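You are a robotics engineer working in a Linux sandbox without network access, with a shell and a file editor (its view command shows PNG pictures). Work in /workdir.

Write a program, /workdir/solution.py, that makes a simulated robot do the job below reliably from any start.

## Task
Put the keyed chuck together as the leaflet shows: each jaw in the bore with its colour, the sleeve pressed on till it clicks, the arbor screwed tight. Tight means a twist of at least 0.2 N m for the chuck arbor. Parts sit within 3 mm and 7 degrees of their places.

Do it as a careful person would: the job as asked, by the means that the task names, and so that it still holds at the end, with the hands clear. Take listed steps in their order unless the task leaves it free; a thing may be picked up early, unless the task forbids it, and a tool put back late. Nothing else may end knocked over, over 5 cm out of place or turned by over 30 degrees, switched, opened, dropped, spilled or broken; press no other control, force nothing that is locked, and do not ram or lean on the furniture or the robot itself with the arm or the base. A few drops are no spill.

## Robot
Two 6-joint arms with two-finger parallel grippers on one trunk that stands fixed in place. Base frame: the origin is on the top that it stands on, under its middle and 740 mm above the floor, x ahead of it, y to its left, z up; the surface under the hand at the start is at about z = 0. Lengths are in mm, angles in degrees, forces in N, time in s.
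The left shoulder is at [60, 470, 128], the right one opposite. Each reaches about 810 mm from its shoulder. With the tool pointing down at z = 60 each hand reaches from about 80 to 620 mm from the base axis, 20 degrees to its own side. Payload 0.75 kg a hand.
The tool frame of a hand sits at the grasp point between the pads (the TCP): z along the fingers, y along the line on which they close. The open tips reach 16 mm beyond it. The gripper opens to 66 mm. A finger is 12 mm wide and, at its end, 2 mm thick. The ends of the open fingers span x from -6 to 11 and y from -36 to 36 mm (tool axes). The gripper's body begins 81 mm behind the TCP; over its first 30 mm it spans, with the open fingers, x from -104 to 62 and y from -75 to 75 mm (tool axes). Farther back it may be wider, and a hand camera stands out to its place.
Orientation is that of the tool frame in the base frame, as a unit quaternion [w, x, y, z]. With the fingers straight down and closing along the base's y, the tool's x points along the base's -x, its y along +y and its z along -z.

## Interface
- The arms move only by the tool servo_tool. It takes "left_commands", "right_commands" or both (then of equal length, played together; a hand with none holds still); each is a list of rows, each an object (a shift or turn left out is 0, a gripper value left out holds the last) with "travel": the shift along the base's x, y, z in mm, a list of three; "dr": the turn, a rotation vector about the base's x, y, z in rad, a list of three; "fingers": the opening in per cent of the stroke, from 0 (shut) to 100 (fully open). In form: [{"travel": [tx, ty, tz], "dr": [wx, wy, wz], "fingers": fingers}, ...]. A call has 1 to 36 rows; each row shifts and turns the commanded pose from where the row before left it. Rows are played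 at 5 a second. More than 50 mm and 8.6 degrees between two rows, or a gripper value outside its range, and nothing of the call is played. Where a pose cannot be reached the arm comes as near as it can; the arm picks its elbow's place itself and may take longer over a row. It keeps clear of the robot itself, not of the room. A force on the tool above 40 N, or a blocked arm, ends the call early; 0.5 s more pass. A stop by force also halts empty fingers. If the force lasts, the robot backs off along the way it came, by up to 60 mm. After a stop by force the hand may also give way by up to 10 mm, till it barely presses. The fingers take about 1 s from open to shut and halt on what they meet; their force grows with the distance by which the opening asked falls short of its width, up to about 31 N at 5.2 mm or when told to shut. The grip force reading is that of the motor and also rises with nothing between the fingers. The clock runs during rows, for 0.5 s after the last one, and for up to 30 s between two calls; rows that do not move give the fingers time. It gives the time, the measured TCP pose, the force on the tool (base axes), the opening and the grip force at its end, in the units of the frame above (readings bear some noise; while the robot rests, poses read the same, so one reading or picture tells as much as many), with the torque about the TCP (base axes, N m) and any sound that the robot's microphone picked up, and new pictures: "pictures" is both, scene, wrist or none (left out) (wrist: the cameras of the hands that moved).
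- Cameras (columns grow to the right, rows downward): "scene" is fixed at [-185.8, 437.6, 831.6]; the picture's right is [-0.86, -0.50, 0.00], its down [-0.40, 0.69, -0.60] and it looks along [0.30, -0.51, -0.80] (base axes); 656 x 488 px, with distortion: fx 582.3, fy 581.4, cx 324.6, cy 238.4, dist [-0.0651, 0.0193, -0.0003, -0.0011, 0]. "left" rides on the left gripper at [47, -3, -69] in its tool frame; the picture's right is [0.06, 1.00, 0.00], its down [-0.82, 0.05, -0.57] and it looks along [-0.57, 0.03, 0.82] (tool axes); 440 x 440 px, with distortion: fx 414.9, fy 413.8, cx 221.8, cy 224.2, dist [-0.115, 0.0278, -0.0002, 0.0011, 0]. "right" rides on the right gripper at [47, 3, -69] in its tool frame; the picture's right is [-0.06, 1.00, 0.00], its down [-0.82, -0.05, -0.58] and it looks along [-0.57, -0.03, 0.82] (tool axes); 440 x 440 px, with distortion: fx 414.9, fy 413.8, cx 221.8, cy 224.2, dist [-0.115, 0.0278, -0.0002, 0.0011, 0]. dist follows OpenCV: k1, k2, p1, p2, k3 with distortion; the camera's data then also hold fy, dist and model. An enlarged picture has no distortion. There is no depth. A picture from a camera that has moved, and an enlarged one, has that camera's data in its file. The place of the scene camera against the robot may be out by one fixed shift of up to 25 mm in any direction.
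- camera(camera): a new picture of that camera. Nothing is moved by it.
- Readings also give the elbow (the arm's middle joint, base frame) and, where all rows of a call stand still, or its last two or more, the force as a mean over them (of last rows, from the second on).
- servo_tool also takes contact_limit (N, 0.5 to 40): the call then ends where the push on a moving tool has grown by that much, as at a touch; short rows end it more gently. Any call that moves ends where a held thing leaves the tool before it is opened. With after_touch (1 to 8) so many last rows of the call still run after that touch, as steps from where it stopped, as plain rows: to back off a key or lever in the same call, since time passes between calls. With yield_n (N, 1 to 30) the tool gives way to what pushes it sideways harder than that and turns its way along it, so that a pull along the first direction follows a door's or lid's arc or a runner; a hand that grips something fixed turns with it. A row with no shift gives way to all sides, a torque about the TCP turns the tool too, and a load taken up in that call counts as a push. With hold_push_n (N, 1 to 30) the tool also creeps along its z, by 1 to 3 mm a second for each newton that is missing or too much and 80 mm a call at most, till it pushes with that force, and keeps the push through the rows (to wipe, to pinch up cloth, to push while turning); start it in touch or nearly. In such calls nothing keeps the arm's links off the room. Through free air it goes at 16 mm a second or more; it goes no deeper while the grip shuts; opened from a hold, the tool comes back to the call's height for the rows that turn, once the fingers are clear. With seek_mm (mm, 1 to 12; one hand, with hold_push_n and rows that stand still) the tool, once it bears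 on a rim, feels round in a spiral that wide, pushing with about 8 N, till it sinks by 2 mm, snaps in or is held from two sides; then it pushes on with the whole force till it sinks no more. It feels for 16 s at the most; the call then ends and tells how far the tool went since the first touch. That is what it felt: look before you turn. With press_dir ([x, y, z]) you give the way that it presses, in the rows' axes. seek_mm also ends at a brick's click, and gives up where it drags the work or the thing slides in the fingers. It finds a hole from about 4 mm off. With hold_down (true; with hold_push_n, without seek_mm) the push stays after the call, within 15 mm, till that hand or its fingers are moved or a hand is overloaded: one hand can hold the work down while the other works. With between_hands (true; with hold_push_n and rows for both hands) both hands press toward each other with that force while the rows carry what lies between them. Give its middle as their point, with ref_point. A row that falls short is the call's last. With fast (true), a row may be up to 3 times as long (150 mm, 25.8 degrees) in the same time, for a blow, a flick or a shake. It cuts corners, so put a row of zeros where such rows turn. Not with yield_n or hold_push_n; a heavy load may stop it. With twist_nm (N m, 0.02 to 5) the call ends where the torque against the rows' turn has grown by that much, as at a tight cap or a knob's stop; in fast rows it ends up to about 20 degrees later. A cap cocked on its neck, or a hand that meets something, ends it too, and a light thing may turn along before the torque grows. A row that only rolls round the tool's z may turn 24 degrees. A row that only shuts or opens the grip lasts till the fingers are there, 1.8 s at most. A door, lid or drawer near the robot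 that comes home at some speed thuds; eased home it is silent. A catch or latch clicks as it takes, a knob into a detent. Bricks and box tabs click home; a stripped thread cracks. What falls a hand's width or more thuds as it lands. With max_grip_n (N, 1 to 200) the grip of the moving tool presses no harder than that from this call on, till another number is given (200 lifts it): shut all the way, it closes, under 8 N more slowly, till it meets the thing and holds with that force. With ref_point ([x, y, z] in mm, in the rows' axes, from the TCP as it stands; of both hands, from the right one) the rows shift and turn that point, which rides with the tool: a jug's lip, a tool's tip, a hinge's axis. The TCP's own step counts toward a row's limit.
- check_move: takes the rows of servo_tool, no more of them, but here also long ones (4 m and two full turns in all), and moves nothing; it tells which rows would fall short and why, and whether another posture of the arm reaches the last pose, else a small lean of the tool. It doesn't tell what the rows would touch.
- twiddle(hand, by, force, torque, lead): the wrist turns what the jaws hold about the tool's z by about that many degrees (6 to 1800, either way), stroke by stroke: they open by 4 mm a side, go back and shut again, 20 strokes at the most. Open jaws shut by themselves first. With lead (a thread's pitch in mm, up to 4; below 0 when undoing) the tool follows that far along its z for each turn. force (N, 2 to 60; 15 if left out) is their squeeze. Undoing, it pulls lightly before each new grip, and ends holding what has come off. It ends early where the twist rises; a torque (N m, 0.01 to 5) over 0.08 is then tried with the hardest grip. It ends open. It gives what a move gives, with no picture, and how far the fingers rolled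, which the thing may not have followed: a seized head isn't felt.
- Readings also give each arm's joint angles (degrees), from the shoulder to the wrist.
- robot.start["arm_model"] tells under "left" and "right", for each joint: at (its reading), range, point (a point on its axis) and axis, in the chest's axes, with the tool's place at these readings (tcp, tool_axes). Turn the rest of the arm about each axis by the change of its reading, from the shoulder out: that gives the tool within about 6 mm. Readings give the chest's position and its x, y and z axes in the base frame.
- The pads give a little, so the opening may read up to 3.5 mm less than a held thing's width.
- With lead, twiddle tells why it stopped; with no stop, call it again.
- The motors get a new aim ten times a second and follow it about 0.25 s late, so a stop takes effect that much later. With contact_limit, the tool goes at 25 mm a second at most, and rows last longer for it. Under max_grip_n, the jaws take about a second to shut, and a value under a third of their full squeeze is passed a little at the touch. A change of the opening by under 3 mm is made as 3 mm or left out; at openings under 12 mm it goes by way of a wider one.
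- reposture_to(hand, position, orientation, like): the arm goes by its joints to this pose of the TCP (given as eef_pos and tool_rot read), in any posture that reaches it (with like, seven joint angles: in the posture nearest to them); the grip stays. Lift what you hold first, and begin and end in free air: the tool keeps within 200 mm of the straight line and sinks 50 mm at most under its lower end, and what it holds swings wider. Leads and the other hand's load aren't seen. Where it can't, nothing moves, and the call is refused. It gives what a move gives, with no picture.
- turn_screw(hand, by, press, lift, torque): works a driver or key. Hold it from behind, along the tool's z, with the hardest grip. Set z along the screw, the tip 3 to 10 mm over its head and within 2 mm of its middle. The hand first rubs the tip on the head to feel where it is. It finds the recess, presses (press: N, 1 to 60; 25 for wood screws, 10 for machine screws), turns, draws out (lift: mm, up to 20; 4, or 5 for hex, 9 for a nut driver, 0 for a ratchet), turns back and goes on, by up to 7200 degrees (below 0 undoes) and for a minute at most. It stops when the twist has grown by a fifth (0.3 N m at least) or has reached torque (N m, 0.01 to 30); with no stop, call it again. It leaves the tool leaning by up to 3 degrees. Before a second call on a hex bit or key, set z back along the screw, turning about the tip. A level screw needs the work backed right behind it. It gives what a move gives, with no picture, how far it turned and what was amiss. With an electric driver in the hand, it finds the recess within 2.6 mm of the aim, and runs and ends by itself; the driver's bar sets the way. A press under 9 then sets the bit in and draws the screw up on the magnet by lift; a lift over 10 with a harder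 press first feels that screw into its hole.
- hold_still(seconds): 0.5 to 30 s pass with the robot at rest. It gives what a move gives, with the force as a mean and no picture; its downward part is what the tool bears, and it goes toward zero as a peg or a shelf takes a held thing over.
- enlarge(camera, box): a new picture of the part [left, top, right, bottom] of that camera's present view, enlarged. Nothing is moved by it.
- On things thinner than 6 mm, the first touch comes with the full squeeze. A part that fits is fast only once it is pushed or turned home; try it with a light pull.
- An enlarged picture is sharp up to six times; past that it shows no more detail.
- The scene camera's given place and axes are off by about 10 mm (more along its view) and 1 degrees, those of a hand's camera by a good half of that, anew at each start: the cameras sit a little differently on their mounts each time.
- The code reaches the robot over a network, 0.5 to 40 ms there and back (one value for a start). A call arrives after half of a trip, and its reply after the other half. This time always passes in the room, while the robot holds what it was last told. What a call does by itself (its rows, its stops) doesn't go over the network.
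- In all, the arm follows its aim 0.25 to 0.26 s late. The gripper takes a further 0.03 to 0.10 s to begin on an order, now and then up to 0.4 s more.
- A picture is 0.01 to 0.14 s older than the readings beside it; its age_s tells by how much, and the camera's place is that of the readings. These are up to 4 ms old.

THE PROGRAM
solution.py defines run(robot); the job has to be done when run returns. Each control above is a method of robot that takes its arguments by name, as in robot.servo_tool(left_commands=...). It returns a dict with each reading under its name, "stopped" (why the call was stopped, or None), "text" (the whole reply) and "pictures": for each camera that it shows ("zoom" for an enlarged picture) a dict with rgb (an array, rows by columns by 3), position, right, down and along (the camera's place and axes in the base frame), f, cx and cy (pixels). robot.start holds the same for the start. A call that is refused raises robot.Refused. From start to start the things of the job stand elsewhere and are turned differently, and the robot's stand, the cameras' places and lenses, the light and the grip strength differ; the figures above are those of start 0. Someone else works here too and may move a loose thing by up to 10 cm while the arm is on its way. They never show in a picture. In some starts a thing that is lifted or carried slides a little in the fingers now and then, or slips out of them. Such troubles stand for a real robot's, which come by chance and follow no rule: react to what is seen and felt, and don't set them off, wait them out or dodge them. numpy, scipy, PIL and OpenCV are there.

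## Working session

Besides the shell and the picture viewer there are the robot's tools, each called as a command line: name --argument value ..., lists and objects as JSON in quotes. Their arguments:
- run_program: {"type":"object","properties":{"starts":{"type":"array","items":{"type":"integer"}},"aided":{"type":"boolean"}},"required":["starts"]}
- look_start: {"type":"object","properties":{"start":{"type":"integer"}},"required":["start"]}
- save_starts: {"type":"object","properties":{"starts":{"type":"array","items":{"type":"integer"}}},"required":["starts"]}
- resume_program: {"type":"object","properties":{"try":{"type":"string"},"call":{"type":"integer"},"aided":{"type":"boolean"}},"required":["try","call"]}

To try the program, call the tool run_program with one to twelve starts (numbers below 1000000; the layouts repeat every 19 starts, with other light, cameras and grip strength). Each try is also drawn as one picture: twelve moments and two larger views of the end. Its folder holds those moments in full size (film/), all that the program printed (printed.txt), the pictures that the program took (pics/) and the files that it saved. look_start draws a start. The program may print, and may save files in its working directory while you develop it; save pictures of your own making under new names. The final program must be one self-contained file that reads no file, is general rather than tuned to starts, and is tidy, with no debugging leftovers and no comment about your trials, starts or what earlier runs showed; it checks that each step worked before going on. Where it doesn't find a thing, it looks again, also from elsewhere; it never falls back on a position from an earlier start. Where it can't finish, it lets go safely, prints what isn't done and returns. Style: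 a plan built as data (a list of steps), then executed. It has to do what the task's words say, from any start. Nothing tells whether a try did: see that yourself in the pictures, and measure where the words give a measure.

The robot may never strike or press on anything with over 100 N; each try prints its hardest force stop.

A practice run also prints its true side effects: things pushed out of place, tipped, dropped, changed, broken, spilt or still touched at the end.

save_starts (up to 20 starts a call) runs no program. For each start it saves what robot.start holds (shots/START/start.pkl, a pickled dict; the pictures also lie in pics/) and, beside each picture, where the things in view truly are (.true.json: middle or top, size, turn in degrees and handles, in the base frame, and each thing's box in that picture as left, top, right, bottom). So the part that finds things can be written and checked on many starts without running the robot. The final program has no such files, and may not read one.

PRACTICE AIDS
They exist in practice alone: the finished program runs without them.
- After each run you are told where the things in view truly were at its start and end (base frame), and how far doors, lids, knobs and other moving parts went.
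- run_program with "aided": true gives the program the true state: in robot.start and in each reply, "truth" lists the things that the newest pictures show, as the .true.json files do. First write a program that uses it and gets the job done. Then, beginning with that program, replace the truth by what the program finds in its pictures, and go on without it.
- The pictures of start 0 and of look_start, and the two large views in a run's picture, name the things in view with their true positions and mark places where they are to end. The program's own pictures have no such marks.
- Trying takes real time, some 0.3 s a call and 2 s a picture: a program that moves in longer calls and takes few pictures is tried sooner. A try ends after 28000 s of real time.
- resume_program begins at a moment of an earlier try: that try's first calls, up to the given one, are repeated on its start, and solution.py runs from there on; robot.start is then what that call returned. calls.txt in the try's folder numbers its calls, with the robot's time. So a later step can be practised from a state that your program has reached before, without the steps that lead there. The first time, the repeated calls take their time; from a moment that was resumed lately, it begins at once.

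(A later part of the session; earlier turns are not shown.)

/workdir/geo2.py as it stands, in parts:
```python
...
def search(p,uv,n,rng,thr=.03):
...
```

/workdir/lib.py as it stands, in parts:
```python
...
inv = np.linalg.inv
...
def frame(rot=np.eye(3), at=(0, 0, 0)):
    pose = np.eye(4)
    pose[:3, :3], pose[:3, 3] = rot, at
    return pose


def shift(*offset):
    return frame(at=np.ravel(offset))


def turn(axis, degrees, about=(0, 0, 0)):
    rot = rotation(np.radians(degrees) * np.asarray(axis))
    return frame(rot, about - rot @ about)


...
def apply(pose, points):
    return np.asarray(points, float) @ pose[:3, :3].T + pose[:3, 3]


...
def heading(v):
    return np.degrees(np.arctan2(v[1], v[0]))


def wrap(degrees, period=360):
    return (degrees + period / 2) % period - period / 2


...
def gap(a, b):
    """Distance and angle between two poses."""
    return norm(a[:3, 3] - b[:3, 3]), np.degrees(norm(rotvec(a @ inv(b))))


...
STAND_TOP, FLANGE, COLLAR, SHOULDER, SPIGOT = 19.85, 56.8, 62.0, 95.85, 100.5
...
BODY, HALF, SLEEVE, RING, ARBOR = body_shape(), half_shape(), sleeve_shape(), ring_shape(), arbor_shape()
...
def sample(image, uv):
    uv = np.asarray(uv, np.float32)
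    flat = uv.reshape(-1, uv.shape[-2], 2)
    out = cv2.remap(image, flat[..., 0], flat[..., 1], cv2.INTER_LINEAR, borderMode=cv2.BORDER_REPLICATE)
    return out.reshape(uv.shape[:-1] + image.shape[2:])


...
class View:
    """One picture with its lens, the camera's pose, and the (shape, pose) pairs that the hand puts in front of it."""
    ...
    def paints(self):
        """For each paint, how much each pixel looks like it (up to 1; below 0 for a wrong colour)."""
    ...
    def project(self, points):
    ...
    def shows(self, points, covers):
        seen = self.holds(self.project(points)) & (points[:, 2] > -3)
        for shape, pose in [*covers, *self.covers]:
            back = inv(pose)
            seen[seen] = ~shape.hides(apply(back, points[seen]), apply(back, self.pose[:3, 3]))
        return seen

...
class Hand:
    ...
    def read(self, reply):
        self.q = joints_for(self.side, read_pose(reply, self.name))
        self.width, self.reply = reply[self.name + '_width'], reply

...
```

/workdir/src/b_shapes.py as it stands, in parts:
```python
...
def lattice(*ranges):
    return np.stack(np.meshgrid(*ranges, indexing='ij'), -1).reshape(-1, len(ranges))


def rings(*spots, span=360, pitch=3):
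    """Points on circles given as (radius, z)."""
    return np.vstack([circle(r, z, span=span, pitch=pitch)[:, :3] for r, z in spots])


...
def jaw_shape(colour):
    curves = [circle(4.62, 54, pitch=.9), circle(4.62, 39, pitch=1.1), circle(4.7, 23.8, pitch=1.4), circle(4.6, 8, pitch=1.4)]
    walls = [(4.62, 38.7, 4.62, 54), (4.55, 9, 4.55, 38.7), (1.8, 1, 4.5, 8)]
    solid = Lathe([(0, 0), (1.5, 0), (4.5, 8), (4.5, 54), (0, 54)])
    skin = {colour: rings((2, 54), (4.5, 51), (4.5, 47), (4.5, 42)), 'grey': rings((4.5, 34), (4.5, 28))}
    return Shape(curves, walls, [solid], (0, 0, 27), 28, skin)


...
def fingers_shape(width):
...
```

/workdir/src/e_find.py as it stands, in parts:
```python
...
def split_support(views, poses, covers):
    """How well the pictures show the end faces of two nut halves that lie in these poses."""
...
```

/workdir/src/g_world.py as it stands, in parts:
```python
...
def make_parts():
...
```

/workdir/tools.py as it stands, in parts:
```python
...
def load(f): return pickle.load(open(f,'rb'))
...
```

```bash
cd /workdir; for n in 13 15 16 17 18; do d=runs/049_start$n; echo "== $d"; awk '/STEP closing/{f=1} /STEP sleeve/{f=0} f' $d/out.txt | grep 'ASTRAY second\|NUT\|orbit\|squeezed\|TROUBLE' | sed 's/ASTRAY second nut half.*true/true/' | cut -c1-150 | head -34; done
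```

```text
== runs/049_start13
[241 518s]    true [12.6 -1.  67. ] y0 t0 [-12.1  -0.3  67. ] y-178 t0
[241 518s]    NUT -4.00 0.34 -1.04
[241 518s]    orbit right [168.9  -3.8  78.8] lean30@-71 y19 .. [169.3  -3.7  78.8] lean30@-67 y23
[249 547s]    squeezed 46.80 8.50 [168.6  -2.5  79.8] lean30@-71 y19 q [ 69.  15. 105.  29.  40. 118.]
[257 558s]    true [12.1  0.3 67. ] y4 t0 [-12.1  -0.3  67. ] y-177 t0
[257 558s]    NUT 6.00 0.04 1.95
[257 558s]    orbit right [169.8   0.4  79.7] lean20@-26 y-116 .. [169.8   0.4  79.7] lean20@-26 y-116
[270 593s]    true [12.1  0.3 67. ] y4 t0 [-12.1  -0.3  67. ] y-177 t0
[270 593s]    NUT 6.00 0.00 -0.48
[270 593s]    orbit right [169.2  -3.2  78.8] lean30@-61 y29 .. [168.6  -3.4  78.8] lean30@-67 y23
[281 625s]    squeezed 46.80 8.70 [168.2  -3.7  79.8] lean30@-62 y28 q [ 68.  17. 102.  32.  46. 107.]
[289 636s]    true [10.9 -2.5 67. ] y-3 t0 [-12.5  -1.2  67. ] y177 t0
[289 636s]    NUT 0.00 2.33 0.02
[289 636s]    orbit right [168.5  -2.3  79.3] lean25@-62 y28 .. [168.5  -2.3  79.3] lean25@-62 y28
[300 660s]    true [10.9 -2.5 67. ] y-3 t0 [-12.5  -1.2  67. ] y177 t0
[300 660s]    NUT -8.00 2.16 0.28
[300 660s]    orbit right [167.4  -3.6  78.8] lean30@-75 y15 .. [168.2  -3.3  78.8] lean30@-67 y23
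[306 680s]    squeezed 46.80 9.60 [167.7  -2.2  79.2] lean30@-76 y15 q [ 70.  15. 106.  27.  38. 124.]
[314 692s]    true [12.1  0.3 67. ] y4 t0 [-11.5  -1.6  67. ] y-176 t0
[314 692s]    NUT 9.00 0.00 1.49
[314 692s]    orbit right [168.3  -2.   79.3] lean25@-58 y32 .. [167.6  -2.4  79.3] lean25@-67 y23
[321 714s]    squeezed 46.80 9.20 [168.9  -1.9  79.3] lean25@-60 y31 q [ 69.  19.  98.  25.  51. 111.]
[329 726s]    true [10.  -2.1 67. ] y-4 t0 [-13.4  -0.8  67. ] y176 t0
[329 726s]    NUT -8.00 0.00 0.05
[329 726s]    orbit right [167.   -3.6  78.8] lean30@-75 y15 .. [167.8  -3.3  78.8] lean30@-67 y23
[334 745s]    squeezed 46.80 9.30 [166.2  -3.9  80.4] lean30@-75 y15 q [ 70.  14. 106.  27.  38. 124.]
[342 757s]    true [10.8 -0.2 67. ] y5 t0 [-12.9  -2.1  67. ] y-175 t0
[342 757s]    NUT 5.00 0.12 1.83
[342 757s]    orbit right [167.7  -2.2  79.3] lean25@-62 y28 .. [167.3  -2.4  79.3] lean25@-67 y23
[349 780s]    squeezed 46.80 9.40 [168.3  -1.2  79.2] lean25@-62 y28 q [ 69.  18.  98.  24.  49. 115.]
[353 785s] TROUBLE the nut does not close
[359 794s]    true [11.3 -1.5 67. ] y0 t0 [-12.9  -2.1  67. ] y-180 t0
[359 794s]    NUT -1.00 0.15 -1.06
== runs/049_start15
[286 621s]    true [11.5 -6.2 67. ] y-29 t0 [-12.6   8.1  67. ] y150 t0
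[286 621s]    NUT -30.00 3.39 -0.11
[286 621s]    orbit left [138.4  -8.7  78.2] lean35@-29 y61 .. [139.3  -5.1  78.2] lean35@1 y91
[292 640s]    squeezed 48.40 8.90 [137.6  -8.2  78.1] lean35@-29 y61 q [ 70.  48.  50.  29. 107.  43.]
[300 655s]    true [12.   0.8 67. ] y-3 t0 [-12.2   2.2  67. ] y177 t0
[300 655s]    NUT -3.00 0.92 -0.61
== runs/049_start16
[240 507s]    true [15.6 -5.4 67. ] y-10 t0 [-11.8   3.   67. ] y166 t0
[240 507s]    NUT -15.00 3.60 -0.69
[240 507s]    orbit left [143.7  52.3  79.7] lean20@-10 y80 .. [143.8  53.4  79.7] lean20@5 y95
[246 529s]    squeezed 46.80 9.30 [143.4  52.7  80. ] lean20@-11 y80 q [69. 25. 87. 18. 80. 55.]
[254 546s]    true [12. -1. 67.] y2 t0 [-12.   0.  67.] y-178 t0
[254 546s]    NUT 3.00 1.55 0.67
[254 546s]    orbit left [143.6  54.2  79.7] lean20@18 y-72 .. [143.6  54.2  79.7] lean20@18 y-72
[265 576s]    true [12. -1. 67.] y2 t0 [-12.   0.  67.] y-178 t0
[265 576s]    NUT 1.00 0.53 -2.36
[265 576s]    orbit left [144.2  50.8  79.3] lean25@-24 y66 .. [144.2  50.8  79.3] lean25@-24 y66
[278 606s]    true [12. -1. 67.] y2 t0 [-12.   0.  67.] y-178 t0
[278 606s]    NUT 1.00 0.00 -1.43
== runs/049_start17
[274 588s]    true [-11.6  -6.7  67. ] y-150 t0 [11.6  6.7 67. ] y35 t0
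[274 588s]    NUT 23.00 2.75 2.20
[274 588s]    orbit right [146.6 -33.2  77.6] lean40@-80 y10 .. [146.6 -33.2  77.6] lean40@-80 y10
[287 619s]    true [-10.8  -6.   67. ] y-149 t0 [10.8  6.  67. ] y34 t0
[287 619s]    NUT 28.00 1.13 -2.70
[287 619s]    orbit right [150.4 -21.6  78.8] lean30@35 y125 .. [150.4 -21.6  78.8] lean30@35 y125
[300 649s]    true [-10.8  -6.   67. ] y-149 t0 [10.1  6.7 67. ] y32 t0
[300 649s]    NUT 29.00 0.00 -3.07
[300 649s]    orbit right [150.4 -21.4  78.8] lean30@36 y126 .. [150.4 -21.4  78.8] lean30@36 y126
[312 676s]    true [-10.8  -6.   67. ] y-149 t0 [ 9.4  6.  67. ] y32 t0
[312 676s]    NUT 33.00 0.00 -1.78
[312 676s]    orbit left [147.4 -17.2  77.6] lean40@75 y165 .. [151.3 -19.6  77.6] lean40@42 y132
[318 701s]    squeezed 46.80 8.80 [146.5 -18.1  78. ] lean40@75 y165 q [ 70.  15. 110.  52.  31. 105.]
[326 718s]    true [-12.   -0.3  67. ] y179 t0 [12.  -1.1 67. ] y-1 t0
[326 718s]    NUT 5.00 0.00 3.31
[326 718s]    orbit left [147.  -17.2  77.6] lean40@77 y167 .. [147.  -17.2  77.6] lean40@77 y167
[338 744s]    true [-12.   -0.3  67. ] y179 t0 [12.  -1.1 67. ] y-1 t0
[338 744s]    NUT -6.00 0.00 0.43
[338 744s]    orbit left [149.1 -21.6  79.3] lean25@41 y131 .. [148.7 -21.2  79.3] lean25@47 y137
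[346 768s]    squeezed 46.80 8.90 [149.3 -20.7  80. ] lean25@42 y131 q [69. 25. 87. 29. 64. 97.]
[354 780s]    true [-12.1  -1.7  67. ] y-175 t0 [11.4  1.  67. ] y5 t0
[354 780s]    NUT 5.00 0.25 -0.08
[354 780s]    orbit left [148.3 -20.9  79.3] lean25@52 y142 .. [148.7 -21.2  79.3] lean25@47 y137
[359 800s]    squeezed 46.80 9.10 [148.3 -21.5  80. ] lean25@51 y142 q [ 70.  23.  91.  29.  58. 108.]
[367 813s]    true [-11.4  -1.   67. ] y-179 t0 [12.  -1.1 67. ] y1 t0
[367 813s]    NUT 4.00 0.00 -0.00
== runs/049_start18
[281 638s]    true [14.3 -0.2 67. ] y1 t0 [-13.   -0.3  67. ] y179 t0
[281 638s]    NUT 1.00 1.41 -1.83
[281 638s]    orbit right [147.8  17.6  78.2] lean35@-53 y37 .. [147.8  17.6  78.2] lean35@-53 y37
[293 670s]    true [13.   0.3 67. ] y0 t0 [-11.7  -0.8  67. ] y-180 t0
[293 670s]    NUT 2.00 0.00 0.68
```

```bash
cd /workdir; d=runs/049_start14; awk '/STEP first/{f=1} /STEP sleeve/{f=0} f' $d/out.txt | grep 'STEP\|MOVE\|ASTRAY\|NUT\|orbit\|squeezed\|TROUBLE\|!!\|nut yaw' | cut -c1-190 | head -70
```

```text
[173 378s] STEP first nut half real399
[173 378s]    nut yaw 0.00
[177 387s]    MOVE 3.5 left [216.5 297.8  30.7] lean22@59 y-12 w 49 rest None from [212.6 288.3  16.8] t43@70 x84
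[184 403s]    squeezed 47.60 9.60 [216.1 297.1  29.1] lean22@57 y-13 q [ 29.  -8. 144.  34.  47. -93.]
[187 411s]   !! stopped in row 12 (left hand): the held thing left the tool; the commanded pose is now the measured one
[187 411s] TROUBLE the left arm was stopped: stopped in row 12 (left hand): the held thing left the tool; the commanded pose is now the measured one
[189 412s] STEP first nut half real431
[189 412s]    nut yaw 0.00
[218 475s]    MOVE 14.9 left [239.4 261.5  39.6] lean20@96 y58 w 3.80 rest [205.7 347.5  24.5] t90@30 x30 from [236.6 234.6  33.5] t90@155 x-120
[221 498s] TROUBLE the first nut half is no longer where it was
[223 500s] STEP first nut half real555
[223 500s]    nut yaw 0.00
[228 509s]    MOVE 14.3 left [240.  258.1  44.8] lean4@60 y60 w 3.80 rest [205.7 347.5  24.5] t90@30 x30 from [236.5 234.   33.3] t90@157 x69
[235 539s]    squeezed 3.40 14.60 [239.6 257.4  45.5] lean3@66 y60 q [ 47.  -4. 132.   7.  49.  15.]
[249 566s]    MOVE 4.4 left [220.9 351.2  29.3] lean52@29 y-59 w 49 rest None from [207.5 343.4  24.5] t90@31 x117
[255 582s]    squeezed 47.30 10.00 [221.  350.4  30.6] lean53@28 y-60 q [   8.   15.  131.   33.   81. -158.]
[276 623s]    ASTRAY first nut half 0.52 3.81 [-0.1  0.6 62.4] t0@31 x-176 true [-13.1  -0.5  67. ] y-173 t0 [264.4 159.4  13. ] y172 t19
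[276 623s] STEP second nut half real674
[280 634s]    MOVE 17.1 left [ 78.3 291.8  30.1] lean21@7 y-105 w 3.80 rest [210.  362.5   0. ] t0@-27 x-90 from [ 82.7 309.5   5.1] t18@109 x-107
[287 667s]    squeezed 3.40 13.70 [ 76.5 292.5  29.3] lean20@6 y-107 q [  63.  -15.  151.   28.   53. -150.]
[302 693s]    MOVE 4.1 left [218.9 355.7  19.1] lean15@-76 y-166 w 49 rest None from [217.5 361.5   0. ] t0@-86 x-76
[309 715s]    squeezed 47.60 10.30 [218.6 357.6  19.3] lean15@-74 y-167 q [ 42.  -6. 143.  -5.  55. 152.]
[332 756s]    ASTRAY second nut half 1.47 2.18 [ 0.8 -0.2 60.9] t1@68 x2 true [-16.1  -1.1  67. ] y-180 t0 [14.1  0.7 67. ] y1 t0
[332 756s] STEP closing of the nut real803
[336 770s]    ASTRAY first nut half 3.18 0.81 [-2.8 -1.  60.5] t1@-9 x180 true [-16.1  -1.1  67. ] y-180 t0 [14.1  0.7 67. ] y1 t0
[336 770s]    ASTRAY second nut half 1.95 2.53 [ 1.8 -0.3 61. ] t1@129 x2 true [-16.1  -1.1  67. ] y-180 t0 [14.1  0.7 67. ] y1 t0
[336 770s]    NUT 3.00 5.72 1.47
[336 770s]    orbit left [188.3  10.1  80.3] lean10@2 y92 .. [188.3  10.1  80.3] lean10@2 y92
[352 802s]    ASTRAY first nut half 1.00 1.21 [ 0.4  0.2 61.1] t1@41 x-178 true [-12.4   0.7  67. ] y-178 t0 [13.1  0.5 67. ] y1 t0
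[352 802s]    ASTRAY second nut half 0.83 2.24 [ 0.8 -0.4 61.8] t2@-150 x3 true [-12.4   0.7  67. ] y-178 t0 [13.1  0.5 67. ] y1 t0
[352 802s]    NUT 7.00 3.68 1.04
[352 802s]    orbit left [188.3   9.9  80.3] lean10@-4 y86 .. [188.2   9.6  80.3] lean10@-11 y79
[357 824s]    squeezed 46.50 7.90 [188.4  10.8  80. ] lean10@-6 y86 q [70. 30. 76. 13. 78. 64.]
[365 837s]    ASTRAY first nut half 2.25 1.91 [ 2.2 -0.7 61.6] t0@20 x178 true [-11.4   0.8  67. ] y174 t0 [12.5 -1.6 67. ] y-6 t0
[365 837s]    ASTRAY second nut half 1.89 3.89 [ 0.  -0.8 62.6] t2@-168 x-3 true [-11.4   0.8  67. ] y174 t0 [12.5 -1.6 67. ] y-6 t0
[365 837s]    NUT 0.00 1.13 1.73
[365 837s]    orbit left [188.2  10.7  80.3] lean10@19 y109 .. [188.2  10.7  80.3] lean10@19 y109
[376 865s]    ASTRAY first nut half 2.55 4.60 [ 2.1 -0.1 61. ] t1@67 x175 true [-11.4   0.8  67. ] y175 t0 [12.5 -1.6 67. ] y-6 t0
[376 865s]    ASTRAY second nut half 1.86 4.11 [ 0.7 -1.  61.4] t2@177 x-4 true [-11.4   0.8  67. ] y175 t0 [12.5 -1.6 67. ] y-6 t0
[376 865s]    NUT 10.00 0.00 1.38
[376 865s]    orbit left [188.3   9.9  80.3] lean10@-1 y89 .. [188.3   9.5  80.3] lean10@-11 y79
[381 886s]    squeezed 46.00 8.40 [188.5  10.6  80.6] lean10@-1 y89 q [70. 29. 76. 13. 77. 67.]
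[389 901s]    ASTRAY first nut half 3.48 12.14 [ 1.9 -0.2 60.9] t1@49 x168 true [-10.8   3.   67. ] y168 t0 [11.3 -5.9 67. ] y-12 t0
[389 901s]    ASTRAY second nut half 5.85 11.93 [-0.  -3.2 60.6] t2@171 x-12 true [-10.8   3.   67. ] y168 t0 [11.3 -5.9 67. ] y-12 t0
[389 901s]    NUT -10.00 0.94 -1.30
[389 901s]    orbit left [189.2   8.7  80.1] lean15@-21 y69 .. [189.4   9.3  80.1] lean15@-11 y79
[396 924s]    squeezed 46.50 8.70 [189.9   8.   80. ] lean15@-21 y69 q [69. 35. 68. 15. 86. 47.]
[404 939s]    ASTRAY first nut half 1.70 1.53 [ 1.5  0.1 61.4] t1@44 x179 true [-11.6   1.8  67. ] y174 t0 [11.8 -2.8 67. ] y-6 t0
[404 939s]    ASTRAY second nut half 3.55 3.69 [-0.1 -2.5 59.9] t2@155 x-3 true [-11.6   1.8  67. ] y174 t0 [11.8 -2.8 67. ] y-6 t0
[404 939s]    NUT 8.00 0.00 -0.72
[404 939s]    orbit left [188.4   9.7  80.3] lean10@-3 y87 .. [188.4   9.4  80.3] lean10@-11 y79
[411 964s]    squeezed 45.50 8.40 [188.6   9.5  82.1] lean10@-5 y87 q [70. 30. 75. 13. 78. 65.]
[419 978s]    ASTRAY first nut half 3.81 11.06 [ 0.2  1.4 61.3] t1@-7 x169 true [-12.1   4.8  67. ] y168 t0 [10.  -4.2 67. ] y-12 t0
[419 978s]    ASTRAY second nut half 5.03 11.34 [-1.4 -2.2 60.8] t1@167 x-11 true [-12.1   4.8  67. ] y168 t0 [10.  -4.2 67. ] y-12 t0
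[419 978s]    NUT 4.00 0.00 -4.45
[433 1010s]    squeezed 3.90 14.00 [212.3  12.   80.1] lean42@-56 y26 q [59. 24. 97. 47. 53. 94.]
[444 1026s] TROUBLE the second nut half has slid past the other half
[446 1030s] TROUBLE the second nut half cannot be laid down as it is held
[455 1046s] STEP second nut half real1040
[460 1055s]    MOVE 10.0 right [ 257.8 -366.4   17.4] lean37@-25 y65 w 49 rest None from [ 253.7 -364.7   -0. ] t0@-177 x146
[466 1070s]    squeezed 47.10 9.90 [ 257.1 -367.2   16.5] lean39@-25 y65 q [ 10.  14. 128.  18.  74.  20.]
[502 1131s]    ASTRAY second nut half 1.33 1.16 [-0.4 -0.8 61.1] t1@99 x-1 true [-53.5   7.9  25. ] y20 t180 [12.5 -1.6 67. ] y-3 t0
[502 1131s] STEP closing of the nut real1108
[506 1142s] TROUBLE the first nut half is not on the chuck
[508 1146s] STEP first nut half real1118
[531 1188s]    MOVE 43.4 right [152.4 -58.7  33.1] lean41@-69 y-6 w 4.20 rest [ 242.5 -364.3   24.5] t90@120 x120 from [171.9 -53.   29.8] t180@-70 x99
[539 1234s]    squeezed 4.90 14.30 [151.7 -59.4  33.1] lean41@-69 y-6 q [ 64.  12. 127.  70.  32. 103.]
[541 1236s] TROUBLE the first nut half cannot be laid down as it is held
[543 1239s] TROUBLE the first nut half cannot be laid down as it is held
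[553 1260s] STEP first nut half real1207
```

```bash
cd /workdir; d=runs/049_start14; awk '/STEP closing/{f=1} /STEP sleeve/{f=0} f' $d/out.txt | grep '^\[37[3-6] ' | cut -c1-150 | grep -v 'fit inspect' | head -20; cat show.py; cat tools.py
```

```text
[374 859s]    fit see_body BODY v[121] sh0.77 p0.98 n345 d[-0.  -0.1  0.4] r[-0.1 -0.   0. ]
[374 859s]    fit see_body BODY v[121] sh0.76 p0.98 n348 d[-0.  -0.1  0.2] r[-0. -0.  0.]
[376 865s]    fit see_body BODY v[122] sh0.64 p0.86 n364 d[-0.2  0.5 -0.5] r[ 0.1 -0.1 -0.1]
[376 865s]    fit see_body BODY v[122] sh0.66 p0.86 n344 d[-0.2  0.4 -0.3] r[ 0.1 -0.  -0. ]
[376 865s]    ASTRAY first nut half 2.55 4.60 [ 2.1 -0.1 61. ] t1@67 x175 true [-11.4   0.8  67. ] y175 t0 [12.5 -1.6 67. ] y-6 t0
[376 865s]    ASTRAY second nut half 1.86 4.11 [ 0.7 -1.  61.4] t2@177 x-4 true [-11.4   0.8  67. ] y175 t0 [12.5 -1.6 67. ] y-6 t0
[376 865s]    fit read_nut HALF v[121, 122] sh0.31 p0.32 n240 d[-0.7  0.1 -0. ] r[-0.  -0.  -1.3]
[376 865s]    fit read_nut HALF v[121, 122] sh0.36 p0.36 n246 d[ 0.4  0.1 -0. ] r[-0.   0.   2.9]
[376 865s]    fit read_nut HALF v[121, 122] sh0.30 p0.41 n278 d[-0.5  0.1  0. ] r[-0.   0.  -2.3]
[376 865s]    fit read_nut HALF v[121, 122] sh0.52 p0.47 n273 d[-0.3  1.1 -0. ] r[-0.   0.1  0.5]
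[376 865s]    fit read_nut HALF v[121, 122] sh0.37 p0.41 n188 d[-0.4 -0.5  0. ] r[-0. -0.  1.]
[376 865s]    fit read_nut HALF v[121, 122] sh0.38 p0.44 n202 d[0.2 0.4 0. ] r[-0.  -0.   1.2]
[376 865s]    fit read_nut HALF v[121, 122] sh0.39 p0.31 n249 d[-0.  -0.7  0. ] r[-0.  -0.  -2.3]
[376 865s]    fit read_nut HALF v[121, 122] sh0.39 p0.35 n239 d[-0.2  0.  -0. ] r[-0.  -0.   2.1]
[376 865s]    NUT 10.00 0.00 1.38
[376 865s] grip_nut    cpu281
[376 865s]    orbit left [188.3   9.9  80.3] lean10@-1 y89 .. [188.3   9.5  80.3] lean10@-11 y79
[376 865s] come_to left   cpu282
"show.py run n n n : views with the fits laid over; suffix z = zoom on fit, r = raw"
from tools import *
import lib,glob
run='/workdir/runs/'+sys.argv[1] if os.path.exists('/workdir/runs/'+sys.argv[1]) else glob.glob('/workdir/runs/'+sys.argv[1]+'*')[0]
F=load(run+'/fits.pkl') if os.path.exists(run+'/fits.pkl') else [];ims=[]
for a in sys.argv[2:]:
    n=int(a.rstrip('zr'));d=load(f'{run}/v{n:03d}.pkl');v=View(d['pic'],d['pose']);v.covers=[(fingers_shape(d['width']),d['grip'])]
    it={}
    for k,s,p,w in F:
        if k==n: it[s if s not in('JAW','HALF') else s+w+str((p[:3,3]/8).round())]=(jaw_shape('red') if s=='JAW' else getattr(lib,s),v.pose@p)
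    it=list(it.values());sc=2.5 if 'z' in a else 1
    im=overlay(v,[] if 'r' in a else it,sc)
    if 'z' in a:
        small=sorted(it,key=lambda x:x[0].reach)
        u=v.project(apply(small[0][1],small[0][0].middle)) if it else np.array([220,220]);u=np.int32(np.clip(u*sc-220,0,440*sc-440));im=im[u[1]:u[1]+440,u[0]:u[0]+440].copy()
    ims.append(label(im,a))
sheet(ims,min(len(ims),3))
import pickle,glob,time,os,sys
from lib import *
np.set_printoptions(suppress=True,precision=2,linewidth=200)
def Rq(q): return Rotation.from_quat([q[1],q[2],q[3],q[0]]).as_matrix()
def campose(p): return frame(np.array([p['right'],p['down'],p['along']]).T,p['position'])
def load(f): return pickle.load(open(f,'rb'))
def overlay(view,items,sc=1.,im=None):
    im=cv2.resize(view.rgb,None,fx=sc,fy=sc,interpolation=cv2.INTER_CUBIC) if im is None else im
    for i,(shape,pose) in enumerate(items):
        e=view.outline(shape,pose,[x for x in items if x[1] is not pose])
        for u in (view.project(apply(pose,e[:,:3]))+.5)*sc-.5: cv2.circle(im,tuple(np.int32(u*16)),12,[(0,255,0),(255,0,255),(0,255,255),(255,0,0)][i%4],-1,cv2.LINE_AA,4)
    return im
def label(im,t):
    cv2.putText(im,t,(3,14),0,.45,(0,0,0),3);cv2.putText(im,t,(3,14),0,.45,(255,255,255),1);return im
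def sheet(ims,cols,fn='/workdir/tmp/a.png'):
    h=max(i.shape[0] for i in ims);w=max(i.shape[1] for i in ims)
    W=np.zeros((h*((len(ims)+cols-1)//cols),w*cols,3),np.uint8)
    for i,m in enumerate(ims): W[i//cols*h:,i%cols*w:][:m.shape[0],:m.shape[1]]=m
    cv2.imwrite(fn,W[...,::-1])
```

```bash
cd /workdir; python show.py 049_start14 121zr 122zr 121z 122z 117zr 118zr
```

```text
(no output)
```

View /workdir/tmp/a.png

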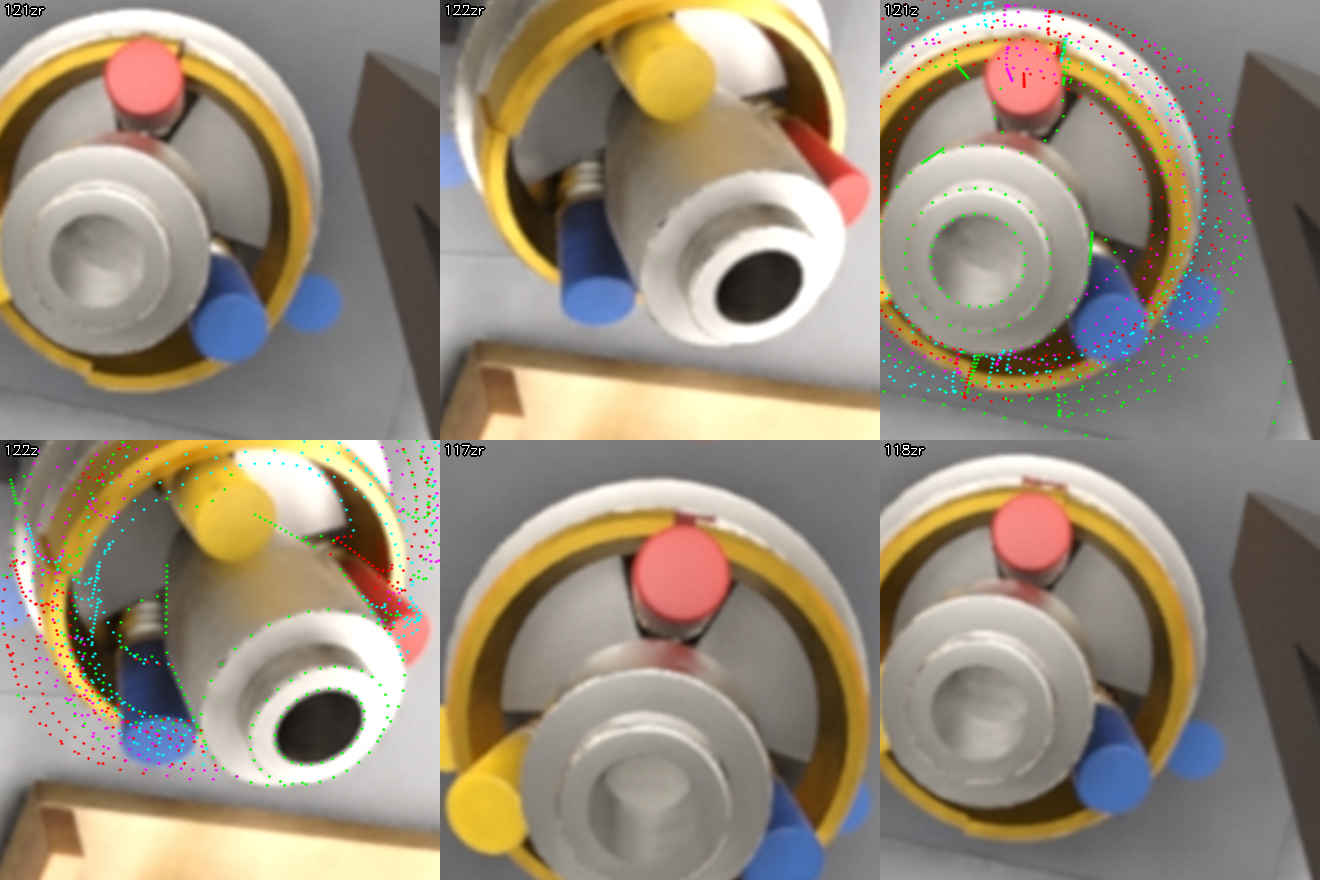

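```bash
cd /workdir; cat > an26.py <<'EOF'
"dataset of nut readings"
from tools import *
import re
D=[]
for run in sorted(glob.glob('runs/04[689]_start*')):
    F=load(run+'/fits.pkl');L=open(run+'/out.txt').read().split('\n');on=False;last=None
    for i,l in enumerate(L):
        if 'STEP' in l: on='closing' in l
        m=re.search(r'fit inspect HALF v\[(\d+), (\d+)\]',l)
        if m: last=list(map(int,m.groups()))
        if on and 'ASTRAY second' in l and 'ASTRAY first' in L[i-1]:
            vs=[]
            for n in last:
                d=load(f'{run}/v{n:03d}.pkl');b=[p for k,s,p,w in F if k==n and s=='BODY']
                if not b: break
                pose=inv(b[-1]);vs.append((d['pic'],pose,pose@inv(d['pose'])@d['grip'],d['width']))
            else:
                T=d['truth'];B=[t for t in T if 'chuck body' in t['name']];H=[t for t in T if 'nut half' in t['name']]
                if len(B)<1 or len(H)<2: continue
                back=inv(shift(*B[0]['centre'][:2],0)@turn(Z,B[0]['yaw']))
                tp=[back@shift(t['centre'])@turn(Z,t['yaw'])@shift(-12.5,0,-5) for t in H]
                est=[re.search(r'\[ ?([-\d. ]+)\] t\d+@\S+ x(\S+)',x.split('half')[1]).groups() for x in (L[i-1],l)]
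                est=[shift(*map(float,a.split()))@turn(Z,float(b)) for a,b in est]
                if gap(est[0],tp[0])[1]>90: tp=tp[::-1]
                D.append(dict(run=run[5:],ns=last,v=vs,tp=tp,est=est))
pickle.dump(D,open('tmp/nut3.pkl','wb'));print(len(D));print(H[0])
EOF
python an26.py
```

```text
Traceback (most recent call last):
  File "/workdir/an26.py", line 13, in <module>
    for n in last:
             ^^^^
TypeError: 'NoneType' object is not iterable
```

```bash
cd /workdir; sed -i "s/        m=re.search(r'fit inspect HALF v.*/        m=re.search(r'fit see_body BODY v\\\\[(\\\\d+)\\\\]',l)/; s/        if m: last=list(map(int,m.groups()))/        if m: last=[int(m.group(1))-1,int(m.group(1))]/" an26.py; python an26.py
```

```text
72
{'name': 'split nut half', 'centre': [137.0, 11.0, 67.0], 'size': [24.0, 49.0, 10.0], 'yaw': -114.0, 'tilt': 0, 'foot_top_z': [62.0, 72.0]}
```

```bash
cd /workdir; cat > an27.py <<'EOF'
from tools import *
D=load('tmp/nut3.pkl');J=jaw_shape('red');rng=np.random.default_rng(0)
JAWS=[(J,p.seats[0]) for p in make_parts()[:3]];COV=[(BODY,np.eye(4))]+JAWS
SKIN=rings((20,.1),(20.2,1.5),(21,5),(22.3,10),(23.2,10),(24.1,8.9),(24.3,7.5),(24.5,4),(24.5,.8),span=172,pitch=1.5)
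def views(d):
    vs=[]
    for pic,pose,grip,width in d['v']:
        v=View(pic,pose);v.covers=[(fingers_shape(width),grip)];vs.append(v)
    return vs
def centre(vs,pose,other):
    S=lattice(*[np.arange(-4,4.1,.25)]*2,[0]);sc=0
    for v in vs:
        p=apply(pose,SKIN);p=p[v.shows(p,COV+[(HALF,pose),(HALF,other)])]
        if len(p): sc=sc+sample(v.paints['yellow'],v.project(p+S[:,None])).sum(1)
    w=np.exp((sc-sc.max())/4)
    return shift(w@S/w.sum())@pose,sc.max()
if __name__=='__main__':
  E=[];R=[]
  for d in D:
    vs=views(d);P=[shift(*e[:2,3],COLLAR)@frame((t@turn(Z,rng.normal(0,3)))[:3,:3]) for e,t in zip(d['est'],d['tp'])]
    for k in(0,1,0,1): P[k],s=centre(vs,P[k],P[1-k])
    T=d['tp'];rel=lambda Q:((Q[0]-Q[1])[:3,3]@T[0][:3,:3])[:2]
    G=[frame(t[:3,:3],p[:3,3]) for t,p in zip(T,P)];yaws=np.arange(-14,15)
    sc=np.array([split_support(vs,[g@turn(Z,a) for g in G],COV) for a in yaws]);a=yaws[sc.argmax()]
    E.append([*(rel(P)-rel(T)),*(rel(d['est'])-rel(T)),a]);R.append((P,sc))
    print(d['run'],d['ns'],'true',rel(T).round(1),'new',rel(P).round(1),'old',rel(d['est']).round(1),'yaw',a,sc.max().round(),sc[np.abs(yaws-a)>3].max().round(),sc[13:16].max().round())
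  E=np.array(E);print(E.mean(0),E.std(0));pickle.dump(R,open('tmp/nutR.pkl','wb'))
EOF
time python an27.py | sed 's/_start/s/; s/  */ /g' | tail -48
```

```text
048s7 [88, 89] true [ 5.7 -0.8] new [ 2.7 -0.2] old [ 5.2 -0.1] yaw -3 38.0 35.0 10.0
048s7 [91, 92] true [-1.3 0.1] new [-4.1 -0.1] old [-1.2 0.5] yaw -6 12.0 12.0 1.0
048s8 [91, 92] true [3.6 2.2] new [0.5 1.9] old [3.1 2.2] yaw 4 47.0 26.0 -8.0
048s8 [94, 95] true [-0.8 -5.2] new [-3.8 -3.2] old [-1. -5.] yaw 4 21.0 13.0 6.0
048s8 [97, 98] true [-1.7 -5.4] new [-4.2 -5.8] old [-1.1 -6.3] yaw 4 29.0 5.0 4.0
048s8 [178, 179] true [5.4 1.9] new [1.2 1.6] old [5.1 1.4] yaw -3 24.0 18.0 6.0
048s8 [181, 182] true [-1.1 -0.2] new [-3.2 0.4] old [-1.7 0.6] yaw -3 32.0 23.0 30.0
048s9 [104, 105] true [ 1.5 -1.6] new [-0.1 -1.9] old [ 2.1 -1.9] yaw 5 27.0 15.0 2.0
048s9 [107, 108] true [-1.7 -0.2] new [-3.7 -0.6] old [-1.4 -0.1] yaw 10 34.0 27.0 20.0
049s13 [83, 84] true [-0.3 -1.1] new [-1.3 -1.2] old [ 0.4 -1.1] yaw -2 25.0 7.0 8.0
049s13 [86, 87] true [-0.8 -0.9] new [-3.7 -0.1] old [-1.2 -0.3] yaw 2 10.0 4.0 9.0
049s13 [89, 90] true [-0.8 -0.9] new [-3.7 -1.3] old [-1.3 -0.8] yaw 5 5.0 3.0 -5.0
049s13 [92, 93] true [-1.6 -0. ] new [-3.6 -0.2] old [-1.4 -0.4] yaw 4 25.0 17.0 25.0
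049s13 [95, 96] true [-1.6 -0. ] new [-3.8 -0.1] old [-1.7 -0.4] yaw 1 20.0 17.0 20.0
049s13 [98, 99] true [-1.3 0.3] new [-3.7 0.3] old [-1.1 0.3] yaw -4 18.0 13.0 3.0
049s13 [101, 102] true [-1.6 0.4] new [-3.7 0.2] old [-1.4 0. ] yaw -2 31.0 19.0 23.0
049s13 [104, 105] true [-1.3 -0.1] new [-3.7 0.3] old [-1.5 -0.3] yaw -4 25.0 15.0 14.0
049s13 [107, 108] true [-0.8 0.6] new [-4.5 -0.5] old [-0.9 -1.4] yaw 3 13.0 2.0 -1.0
049s14 [112, 113] true [5.2 1.6] new [2.5 0.4] old [4.6 0.7] yaw -4 20.0 16.0 2.0
049s14 [115, 116] true [ 0.5 -0.8] new [-1.5 -0.9] old [ 0.4 -0.6] yaw 9 28.0 19.0 5.0
049s14 [118, 119] true [-1. 0.] new [-3.8 -0.4] old [-2.2 -0.3] yaw 10 15.0 8.0 2.0
049s14 [121, 122] true [-1. -0.2] new [-3.3 -1.2] old [-1.3 -1. ] yaw 4 13.0 11.0 -5.0
049s14 [124, 125] true [-1.5 -4.2] new [-3.6 -3.4] old [-1.2 -3.3] yaw 3 4.0 2.0 -9.0
049s14 [127, 128] true [-1.3 -2.2] new [-3.6 -1.9] old [-1.3 -2.8] yaw 5 15.0 10.0 -6.0
049s14 [130, 131] true [-1.5 -4.2] new [-3.1 -3.4] old [-0.8 -3.9] yaw 4 15.0 2.0 -8.0
049s14 [213, 214] true [3.3 1.8] new [0.3 1.3] old [2.6 0.9] yaw 4 20.0 18.0 -1.0
049s14 [216, 217] true [-1.8 -1.4] new [-3.7 -0.7] old [-1.4 -0.6] yaw 14 16.0 7.0 -2.0
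049s14 [219, 220] true [-1.2 -0.7] new [-3.6 -0.1] old [-1.4 -0.4] yaw 1 26.0 24.0 26.0
049s14 [222, 223] true [-1.2 -0.7] new [-3.6 -0.2] old [-1.3 -0.4] yaw 4 29.0 18.0 24.0
049s14 [225, 226] true [-1.2 -0.5] new [-3.3 0. ] old [-1.1 -0.3] yaw 0 18.0 18.0 18.0
049s14 [228, 229] true [-1.2 -0.5] new [-3.3 -0.2] old [-1.3 -0.4] yaw 4 21.0 18.0 18.0
049s15 [93, 94] true [ 3. -0.6] new [ 0.5 -0.5] old [ 2.4 -0.4] yaw -3 16.0 14.0 -2.0
049s15 [96, 97] true [-0.8 -0.1] new [-3.3 -0.7] old [-1.5 -0.5] yaw 8 21.0 16.0 8.0
049s16 [83, 84] true [ 3.4 -2.7] new [ 1.5 -2.9] old [ 3.5 -2.8] yaw 3 36.0 13.0 2.0
049s16 [86, 87] true [-1.1 -1.9] new [-3.2 -1.1] old [-1.1 -1.1] yaw 2 21.0 15.0 21.0
049s16 [89, 90] true [-1.1 -1.9] new [-6.3 -0.2] old [-1.8 -0.8] yaw -7 12.0 3.0 3.0
049s16 [92, 93] true [-1.1 -1.9] new [-3.5 -1.2] old [-0.9 -1.2] yaw 4 6.0 5.0 -8.0
049s17 [88, 89] true [ 1.6 -1.2] new [-0.5 -1. ] old [ 1.9 -0.9] yaw 2 32.0 20.0 23.0
049s17 [91, 92] true [-0.3 -1.5] new [-2.4 -0.8] old [-0.1 -0.9] yaw 3 24.0 1.0 2.0
049s17 [94, 95] true [-0.5 -0.1] new [-2.6 -0.3] old [-0.8 0. ] yaw -1 20.0 5.0 20.0
049s17 [97, 98] true [-1.5 -0.3] new [-2.7 -0.3] old [-0.8 0. ] yaw -1 14.0 3.0 14.0
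049s17 [100, 101] true [-1. -0.4] new [-2.9 -0.4] old [-1.2 -0. ] yaw 1 16.0 13.0 16.0
049s17 [103, 104] true [-1. -0.4] new [-3. -0.] old [-1.2 0.1] yaw -2 21.0 18.0 15.0
049s17 [106, 107] true [-1.4 0.7] new [-3.4 -0.3] old [-1.5 0. ] yaw 3 33.0 22.0 21.0
049s17 [109, 110] true [-1.7 -0.5] new [-3.3 -0.1] old [-0.8 -0.7] yaw -2 23.0 20.0 17.0
049s18 [93, 94] true [2.3 0.2] new [ 0.7 -1.1] old [ 2.5 -0.2] yaw -8 29.0 28.0 20.0
049s18 [96, 97] true [-0.3 1.1] new [-2.2 0.9] old [-0.1 1.2] yaw -2 25.0 18.0 17.0
[-2.53 0.01 -0.16 0.04 1.53] [0.84 0.83 0.45 0.56 4.83]
real	0m45.093s
user	0m43.290s
sys	0m1.836s
```

```bash
cd /workdir; cat > an28.py <<'EOF'
from an27 import *
R=[]
for d in D:
    vs=views(d);T=d['tp'];rel=lambda Q:((Q[0]-Q[1])[:3,3]@T[0][:3,:3])[:2]
    ty=np.array([heading(t[:3,0]) for t in T]);old=wrap(np.array([heading(e[:3,0]) for e in d['est']])-ty)
    yaws=np.arange(-14,15);out=[]
    for z in(None,COLLAR):
        G=[frame(t[:3,:3],(*p[:2,3],z or p[2,3])) for t,p in zip(T,d['est'])]
        out.append(np.array([split_support(vs,[g@turn(Z,a) for g in G],COV) for a in yaws]))
    R.append((rel(T),old,out,d['run'],d['ns']))
pickle.dump(R,open('tmp/nutR.pkl','wb'))
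EOF
python an28.py; cat > tmp/q.py <<'EOF'
import sys; sys.path.insert(0,'/workdir')
from tools import *
R=load('/workdir/tmp/nutR.pkl');yaws=np.arange(-14,15)
for name,sel in(('gaping',lambda r:r[0][0]>.8),('closed',lambda r:r[0][0]<=.8)):
  for runs in('046 048','049'):
    Q=[r for r in R if sel(r) and r[3][:3] in runs];print(name,runs,len(Q))
    print('  old mean',np.round([r[1].mean() for r in Q]).astype(int))
    for k in(0,1): print('  scan',k,' ',np.array([yaws[r[2][k].argmax()] for r in Q]))
EOF
python tmp/q.py
```

```text
gaping 046 048 14
  old mean [ 0  0  0  2  0  0 -1  0  0 -4  0  0  0  0]
  scan 0   [ 0  0  0  0  1  1 -2  0  0 -2  0  0  1  1]
  scan 1   [ 0  0  0  0  1  1 -2 -1  0 -1  0  0  1  1]
gaping 049 6
  old mean [ 0 -3  0  0 -1  0]
  scan 0   [-1  0  0 -1 -1  0]
  scan 1   [ 0  0  0 -1 -1  0]
closed 046 048 20
  old mean [  0  -8   2   0   7   6   1   1   2  -2   0   2   0  -2  -4   0 -10  -6  -1   2]
  scan 0   [ 1 -1  1  0 13 -1  2 -1  8 -1 -1  2 -8  0 -1 -1  0  1 -1  2]
  scan 1   [ 1 -1  1  0 13 -1  2 -1  8 -1  1  1 -8  0 -1 -1 -1  1 -2  2]
closed 049 32
  old mean [ 0  0  0  2  3 -8  3 -2  0  1  3  1  0  4  1  6  1  1  2  2  0  0  1 -1 -9 -2 -2  0  2 -4  0  0]
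  scan 0   [  0  -1 -11   6   0 -13   0  -3  -1   2   4  14   0   0   1  14   8   8   2  11   0   3   1   0   0   0  -3   0   0   6  -1   0]
  scan 1   [  0   0 -11   0   0 -13  -1  -2  -1   2   4  14   0   0   1  14   9   9  10  11  12   3   1   0   0   0  -3   0   0   1   0   0]
```

```bash
cd /workdir; d=runs/049_start14; awk '/^\[531 /{f=1} /STEP sleeve/{f=0} f' $d/out.txt | grep 'STEP\|MOVE\|ASTRAY\|NUT\|orbit\|squeezed\|TROUBLE\|!!\|nut yaw\|set_down\|put_away\|found' | cut -c1-190 | head -62
```

```text
[531 1188s]    found HALF 0.55 [170. -41.  25.] t179;
[531 1188s]    found HALF 0.55 [170. -41.  25.] t179;
[531 1188s]    MOVE 43.4 right [152.4 -58.7  33.1] lean41@-69 y-6 w 4.20 rest [ 242.5 -364.3   24.5] t90@120 x120 from [171.9 -53.   29.8] t180@-70 x99
[539 1234s]    squeezed 4.90 14.30 [151.7 -59.4  33.1] lean41@-69 y-6 q [ 64.  12. 127.  70.  32. 103.]
[541 1236s] set_down right  cpu369
[541 1236s] TROUBLE the first nut half cannot be laid down as it is held
[543 1239s] put_away right cpu369
[543 1239s] set_down right  cpu369
[543 1239s] TROUBLE the first nut half cannot be laid down as it is held
[543 1239s] set_down right  cpu369
[553 1260s] STEP first nut half real1207
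[558 1268s]    found HALF 0.27 [ 240. -359.   12.] t153;
[558 1268s]    found HALF 0.68 [ 238. -359.    4.] t180; 0.38 [ 244. -366.    5.] t179;
[558 1268s] TROUBLE no hand can bring the first nut half to its place
[560 1284s] STEP first nut half real1229
[564 1292s]    found HALF 0.73 [ 239. -359.    4.] t180;
[564 1292s]    found HALF 0.73 [ 239. -359.    4.] t180;
[564 1292s] TROUBLE no hand can bring the first nut half to its place
[566 1307s] STEP first nut half real1252
[570 1314s]    found HALF 0.72 [ 239. -358.    4.] t179;
[570 1314s]    found HALF 0.72 [ 239. -358.    4.] t180;
[570 1314s] TROUBLE no hand can bring the first nut half to its place
[572 1331s] STEP first nut half real1276
[576 1338s]    found HALF 0.55 [ 238. -359.    5.] t179;
[576 1338s]    found HALF 0.55 [ 238. -359.    5.] t179;
[576 1338s]    MOVE 46.8 right [ 254.1 -354.7   16.3] lean37@14 y104 w 49 rest [ 242.5 -364.3   24.5] t90@120 x120 from [ 250.5 -355.6   10. ] t180@72 x-166
[588 1374s]    squeezed 47.80 9.20 [ 255.  -354.7   16.3] lean38@13 y103 q [ 25.  18. 121.   4.  80.   6.]
[590 1376s] set_down right  cpu435
[611 1416s]    found HALF 0.56 [ 242. -360.   11.] t90;
[611 1416s]    found HALF 0.56 [ 242. -360.   11.] t90; 0.13 [ 233. -366.   11.] t95;
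[611 1416s]    MOVE 28.0 right [ 219.3 -359.7   30.6] lean42@117 y-158 w 4.20 rest [ 250.8 -366.2    0. ] t0@-147 x150 from [ 246.7 -363.6   24.4] t90@120 x-150
[617 1443s]    squeezed 3.40 15.40 [ 220.3 -359.1   29.5] lean42@116 y-158 q [ 67.   4. 141. -36.  70. -23.]
[619 1445s] set_down right  cpu454
[632 1472s]    found HALF 0.64 [ 240. -361.    4.] t1;
[632 1472s]    found HALF 0.64 [ 240. -361.    4.] t1;
[632 1472s]    MOVE 9.9 right [ 247.2 -366.3   18.5] lean23@156 y-114 w 49 rest None from [ 250.5 -367.9   -0. ] t0@147 x147
[639 1487s]    squeezed 46.80 10.30 [ 247.5 -366.    17.8] lean23@156 y-114 q [ 50. -14. 155. -40.  39. -79.]
[660 1529s]    ASTRAY first nut half 0.68 1.76 [-0.  -0.4 61.3] t0@-41 x178 true [-13.3   0.5  67. ] y178 t0 [ 73.7 -12.2  12. ] y-102 t90
[660 1529s] STEP closing of the nut real1418
[664 1541s] TROUBLE the second nut half is not on the chuck
[666 1548s] STEP second nut half real1431
[685 1574s]    found HALF 0.55 [213.  80.  12.] t90; 0.18 [208.  90.  13.] t9; 0.09 [214.  15.  12.] t40;
[689 1590s]    found HALF 0.53 [213.  81.  11.] t89;
[689 1590s]    found HALF 0.43 [213.  81.  12.] t89;
[689 1590s]    MOVE 22.7 left [235.6  84.   30.9] lean41@70 y165 w 4.20 rest [222.5 350.    0. ] t0@-117 x180 from [208.9  76.9  24.5] t89@67 x-19
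[695 1629s]    squeezed 2.60 13.90 [235.8  84.1  30.8] lean42@72 y165 q [ 49.  15. 123.  71.  38.  72.]
[697 1631s] set_down left  cpu518
[712 1666s]    found HALF 0.65 [207. 350.   4.] t2;
[712 1666s]    found HALF 0.65 [207. 350.   4.] t2;
[712 1666s]    MOVE 4.8 left [215.3 349.9  19.3] lean8@-178 y92 w 49 rest None from [219.5 350.1  -0.1] t0@-176 x-178
[721 1688s]    squeezed 47.60 9.40 [216.4 350.6  17.9] lean7@-176 y92 q [ 41. -16. 153.  -4.  38.  50.]
[748 1734s]    ASTRAY second nut half 0.56 1.40 [-0.1 -0.  61.6] t1@41 x1 true [-15.3   0.1  67. ] y175 t0 [13.1  0.5 67. ] y0 t0
[748 1734s] STEP closing of the nut real1577
[752 1747s]    ASTRAY first nut half 2.58 11.43 [-2.4 -1.3 60.7] t1@-16 x169 true [-15.3   0.1  67. ] y175 t0 [13.1  0.5 67. ] y0 t0
[752 1747s]    ASTRAY second nut half 1.51 1.16 [ 0.3 -0.6 60.6] t0@-104 x1 true [-15.3   0.1  67. ] y175 t0 [13.1  0.5 67. ] y0 t0
[752 1747s]    NUT 9.00 4.54 1.44
[752 1747s]    orbit left [189.   10.2  80.3] lean10@-2 y88 .. [189.    9.8  80.3] lean10@-11 y79
[759 1770s]    squeezed 46.00 9.40 [189.  10.  80.] lean10@-1 y88 q [69. 30. 76. 13. 77. 66.]
[767 1784s]    ASTRAY first nut half 2.16 1.06 [ 2.  -0.1 61.1] t1@50 x179 true [-10.8   3.   67. ] y169 t0 [11.8 -2.8 67. ] y-11 t0
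[767 1784s]    ASTRAY second nut half 2.39 9.12 [ 0.5 -0.4 61. ] t2@178 x-9 true [-10.8   3.   67. ] y169 t0 [11.8 -2.8 67. ] y-11 t0
[767 1784s]    NUT -9.00 0.59 -0.84
[767 1784s]    orbit left [189.9   9.1  80.1] lean15@-20 y70 .. [190.1   9.6  80.1] lean15@-11 y79
```

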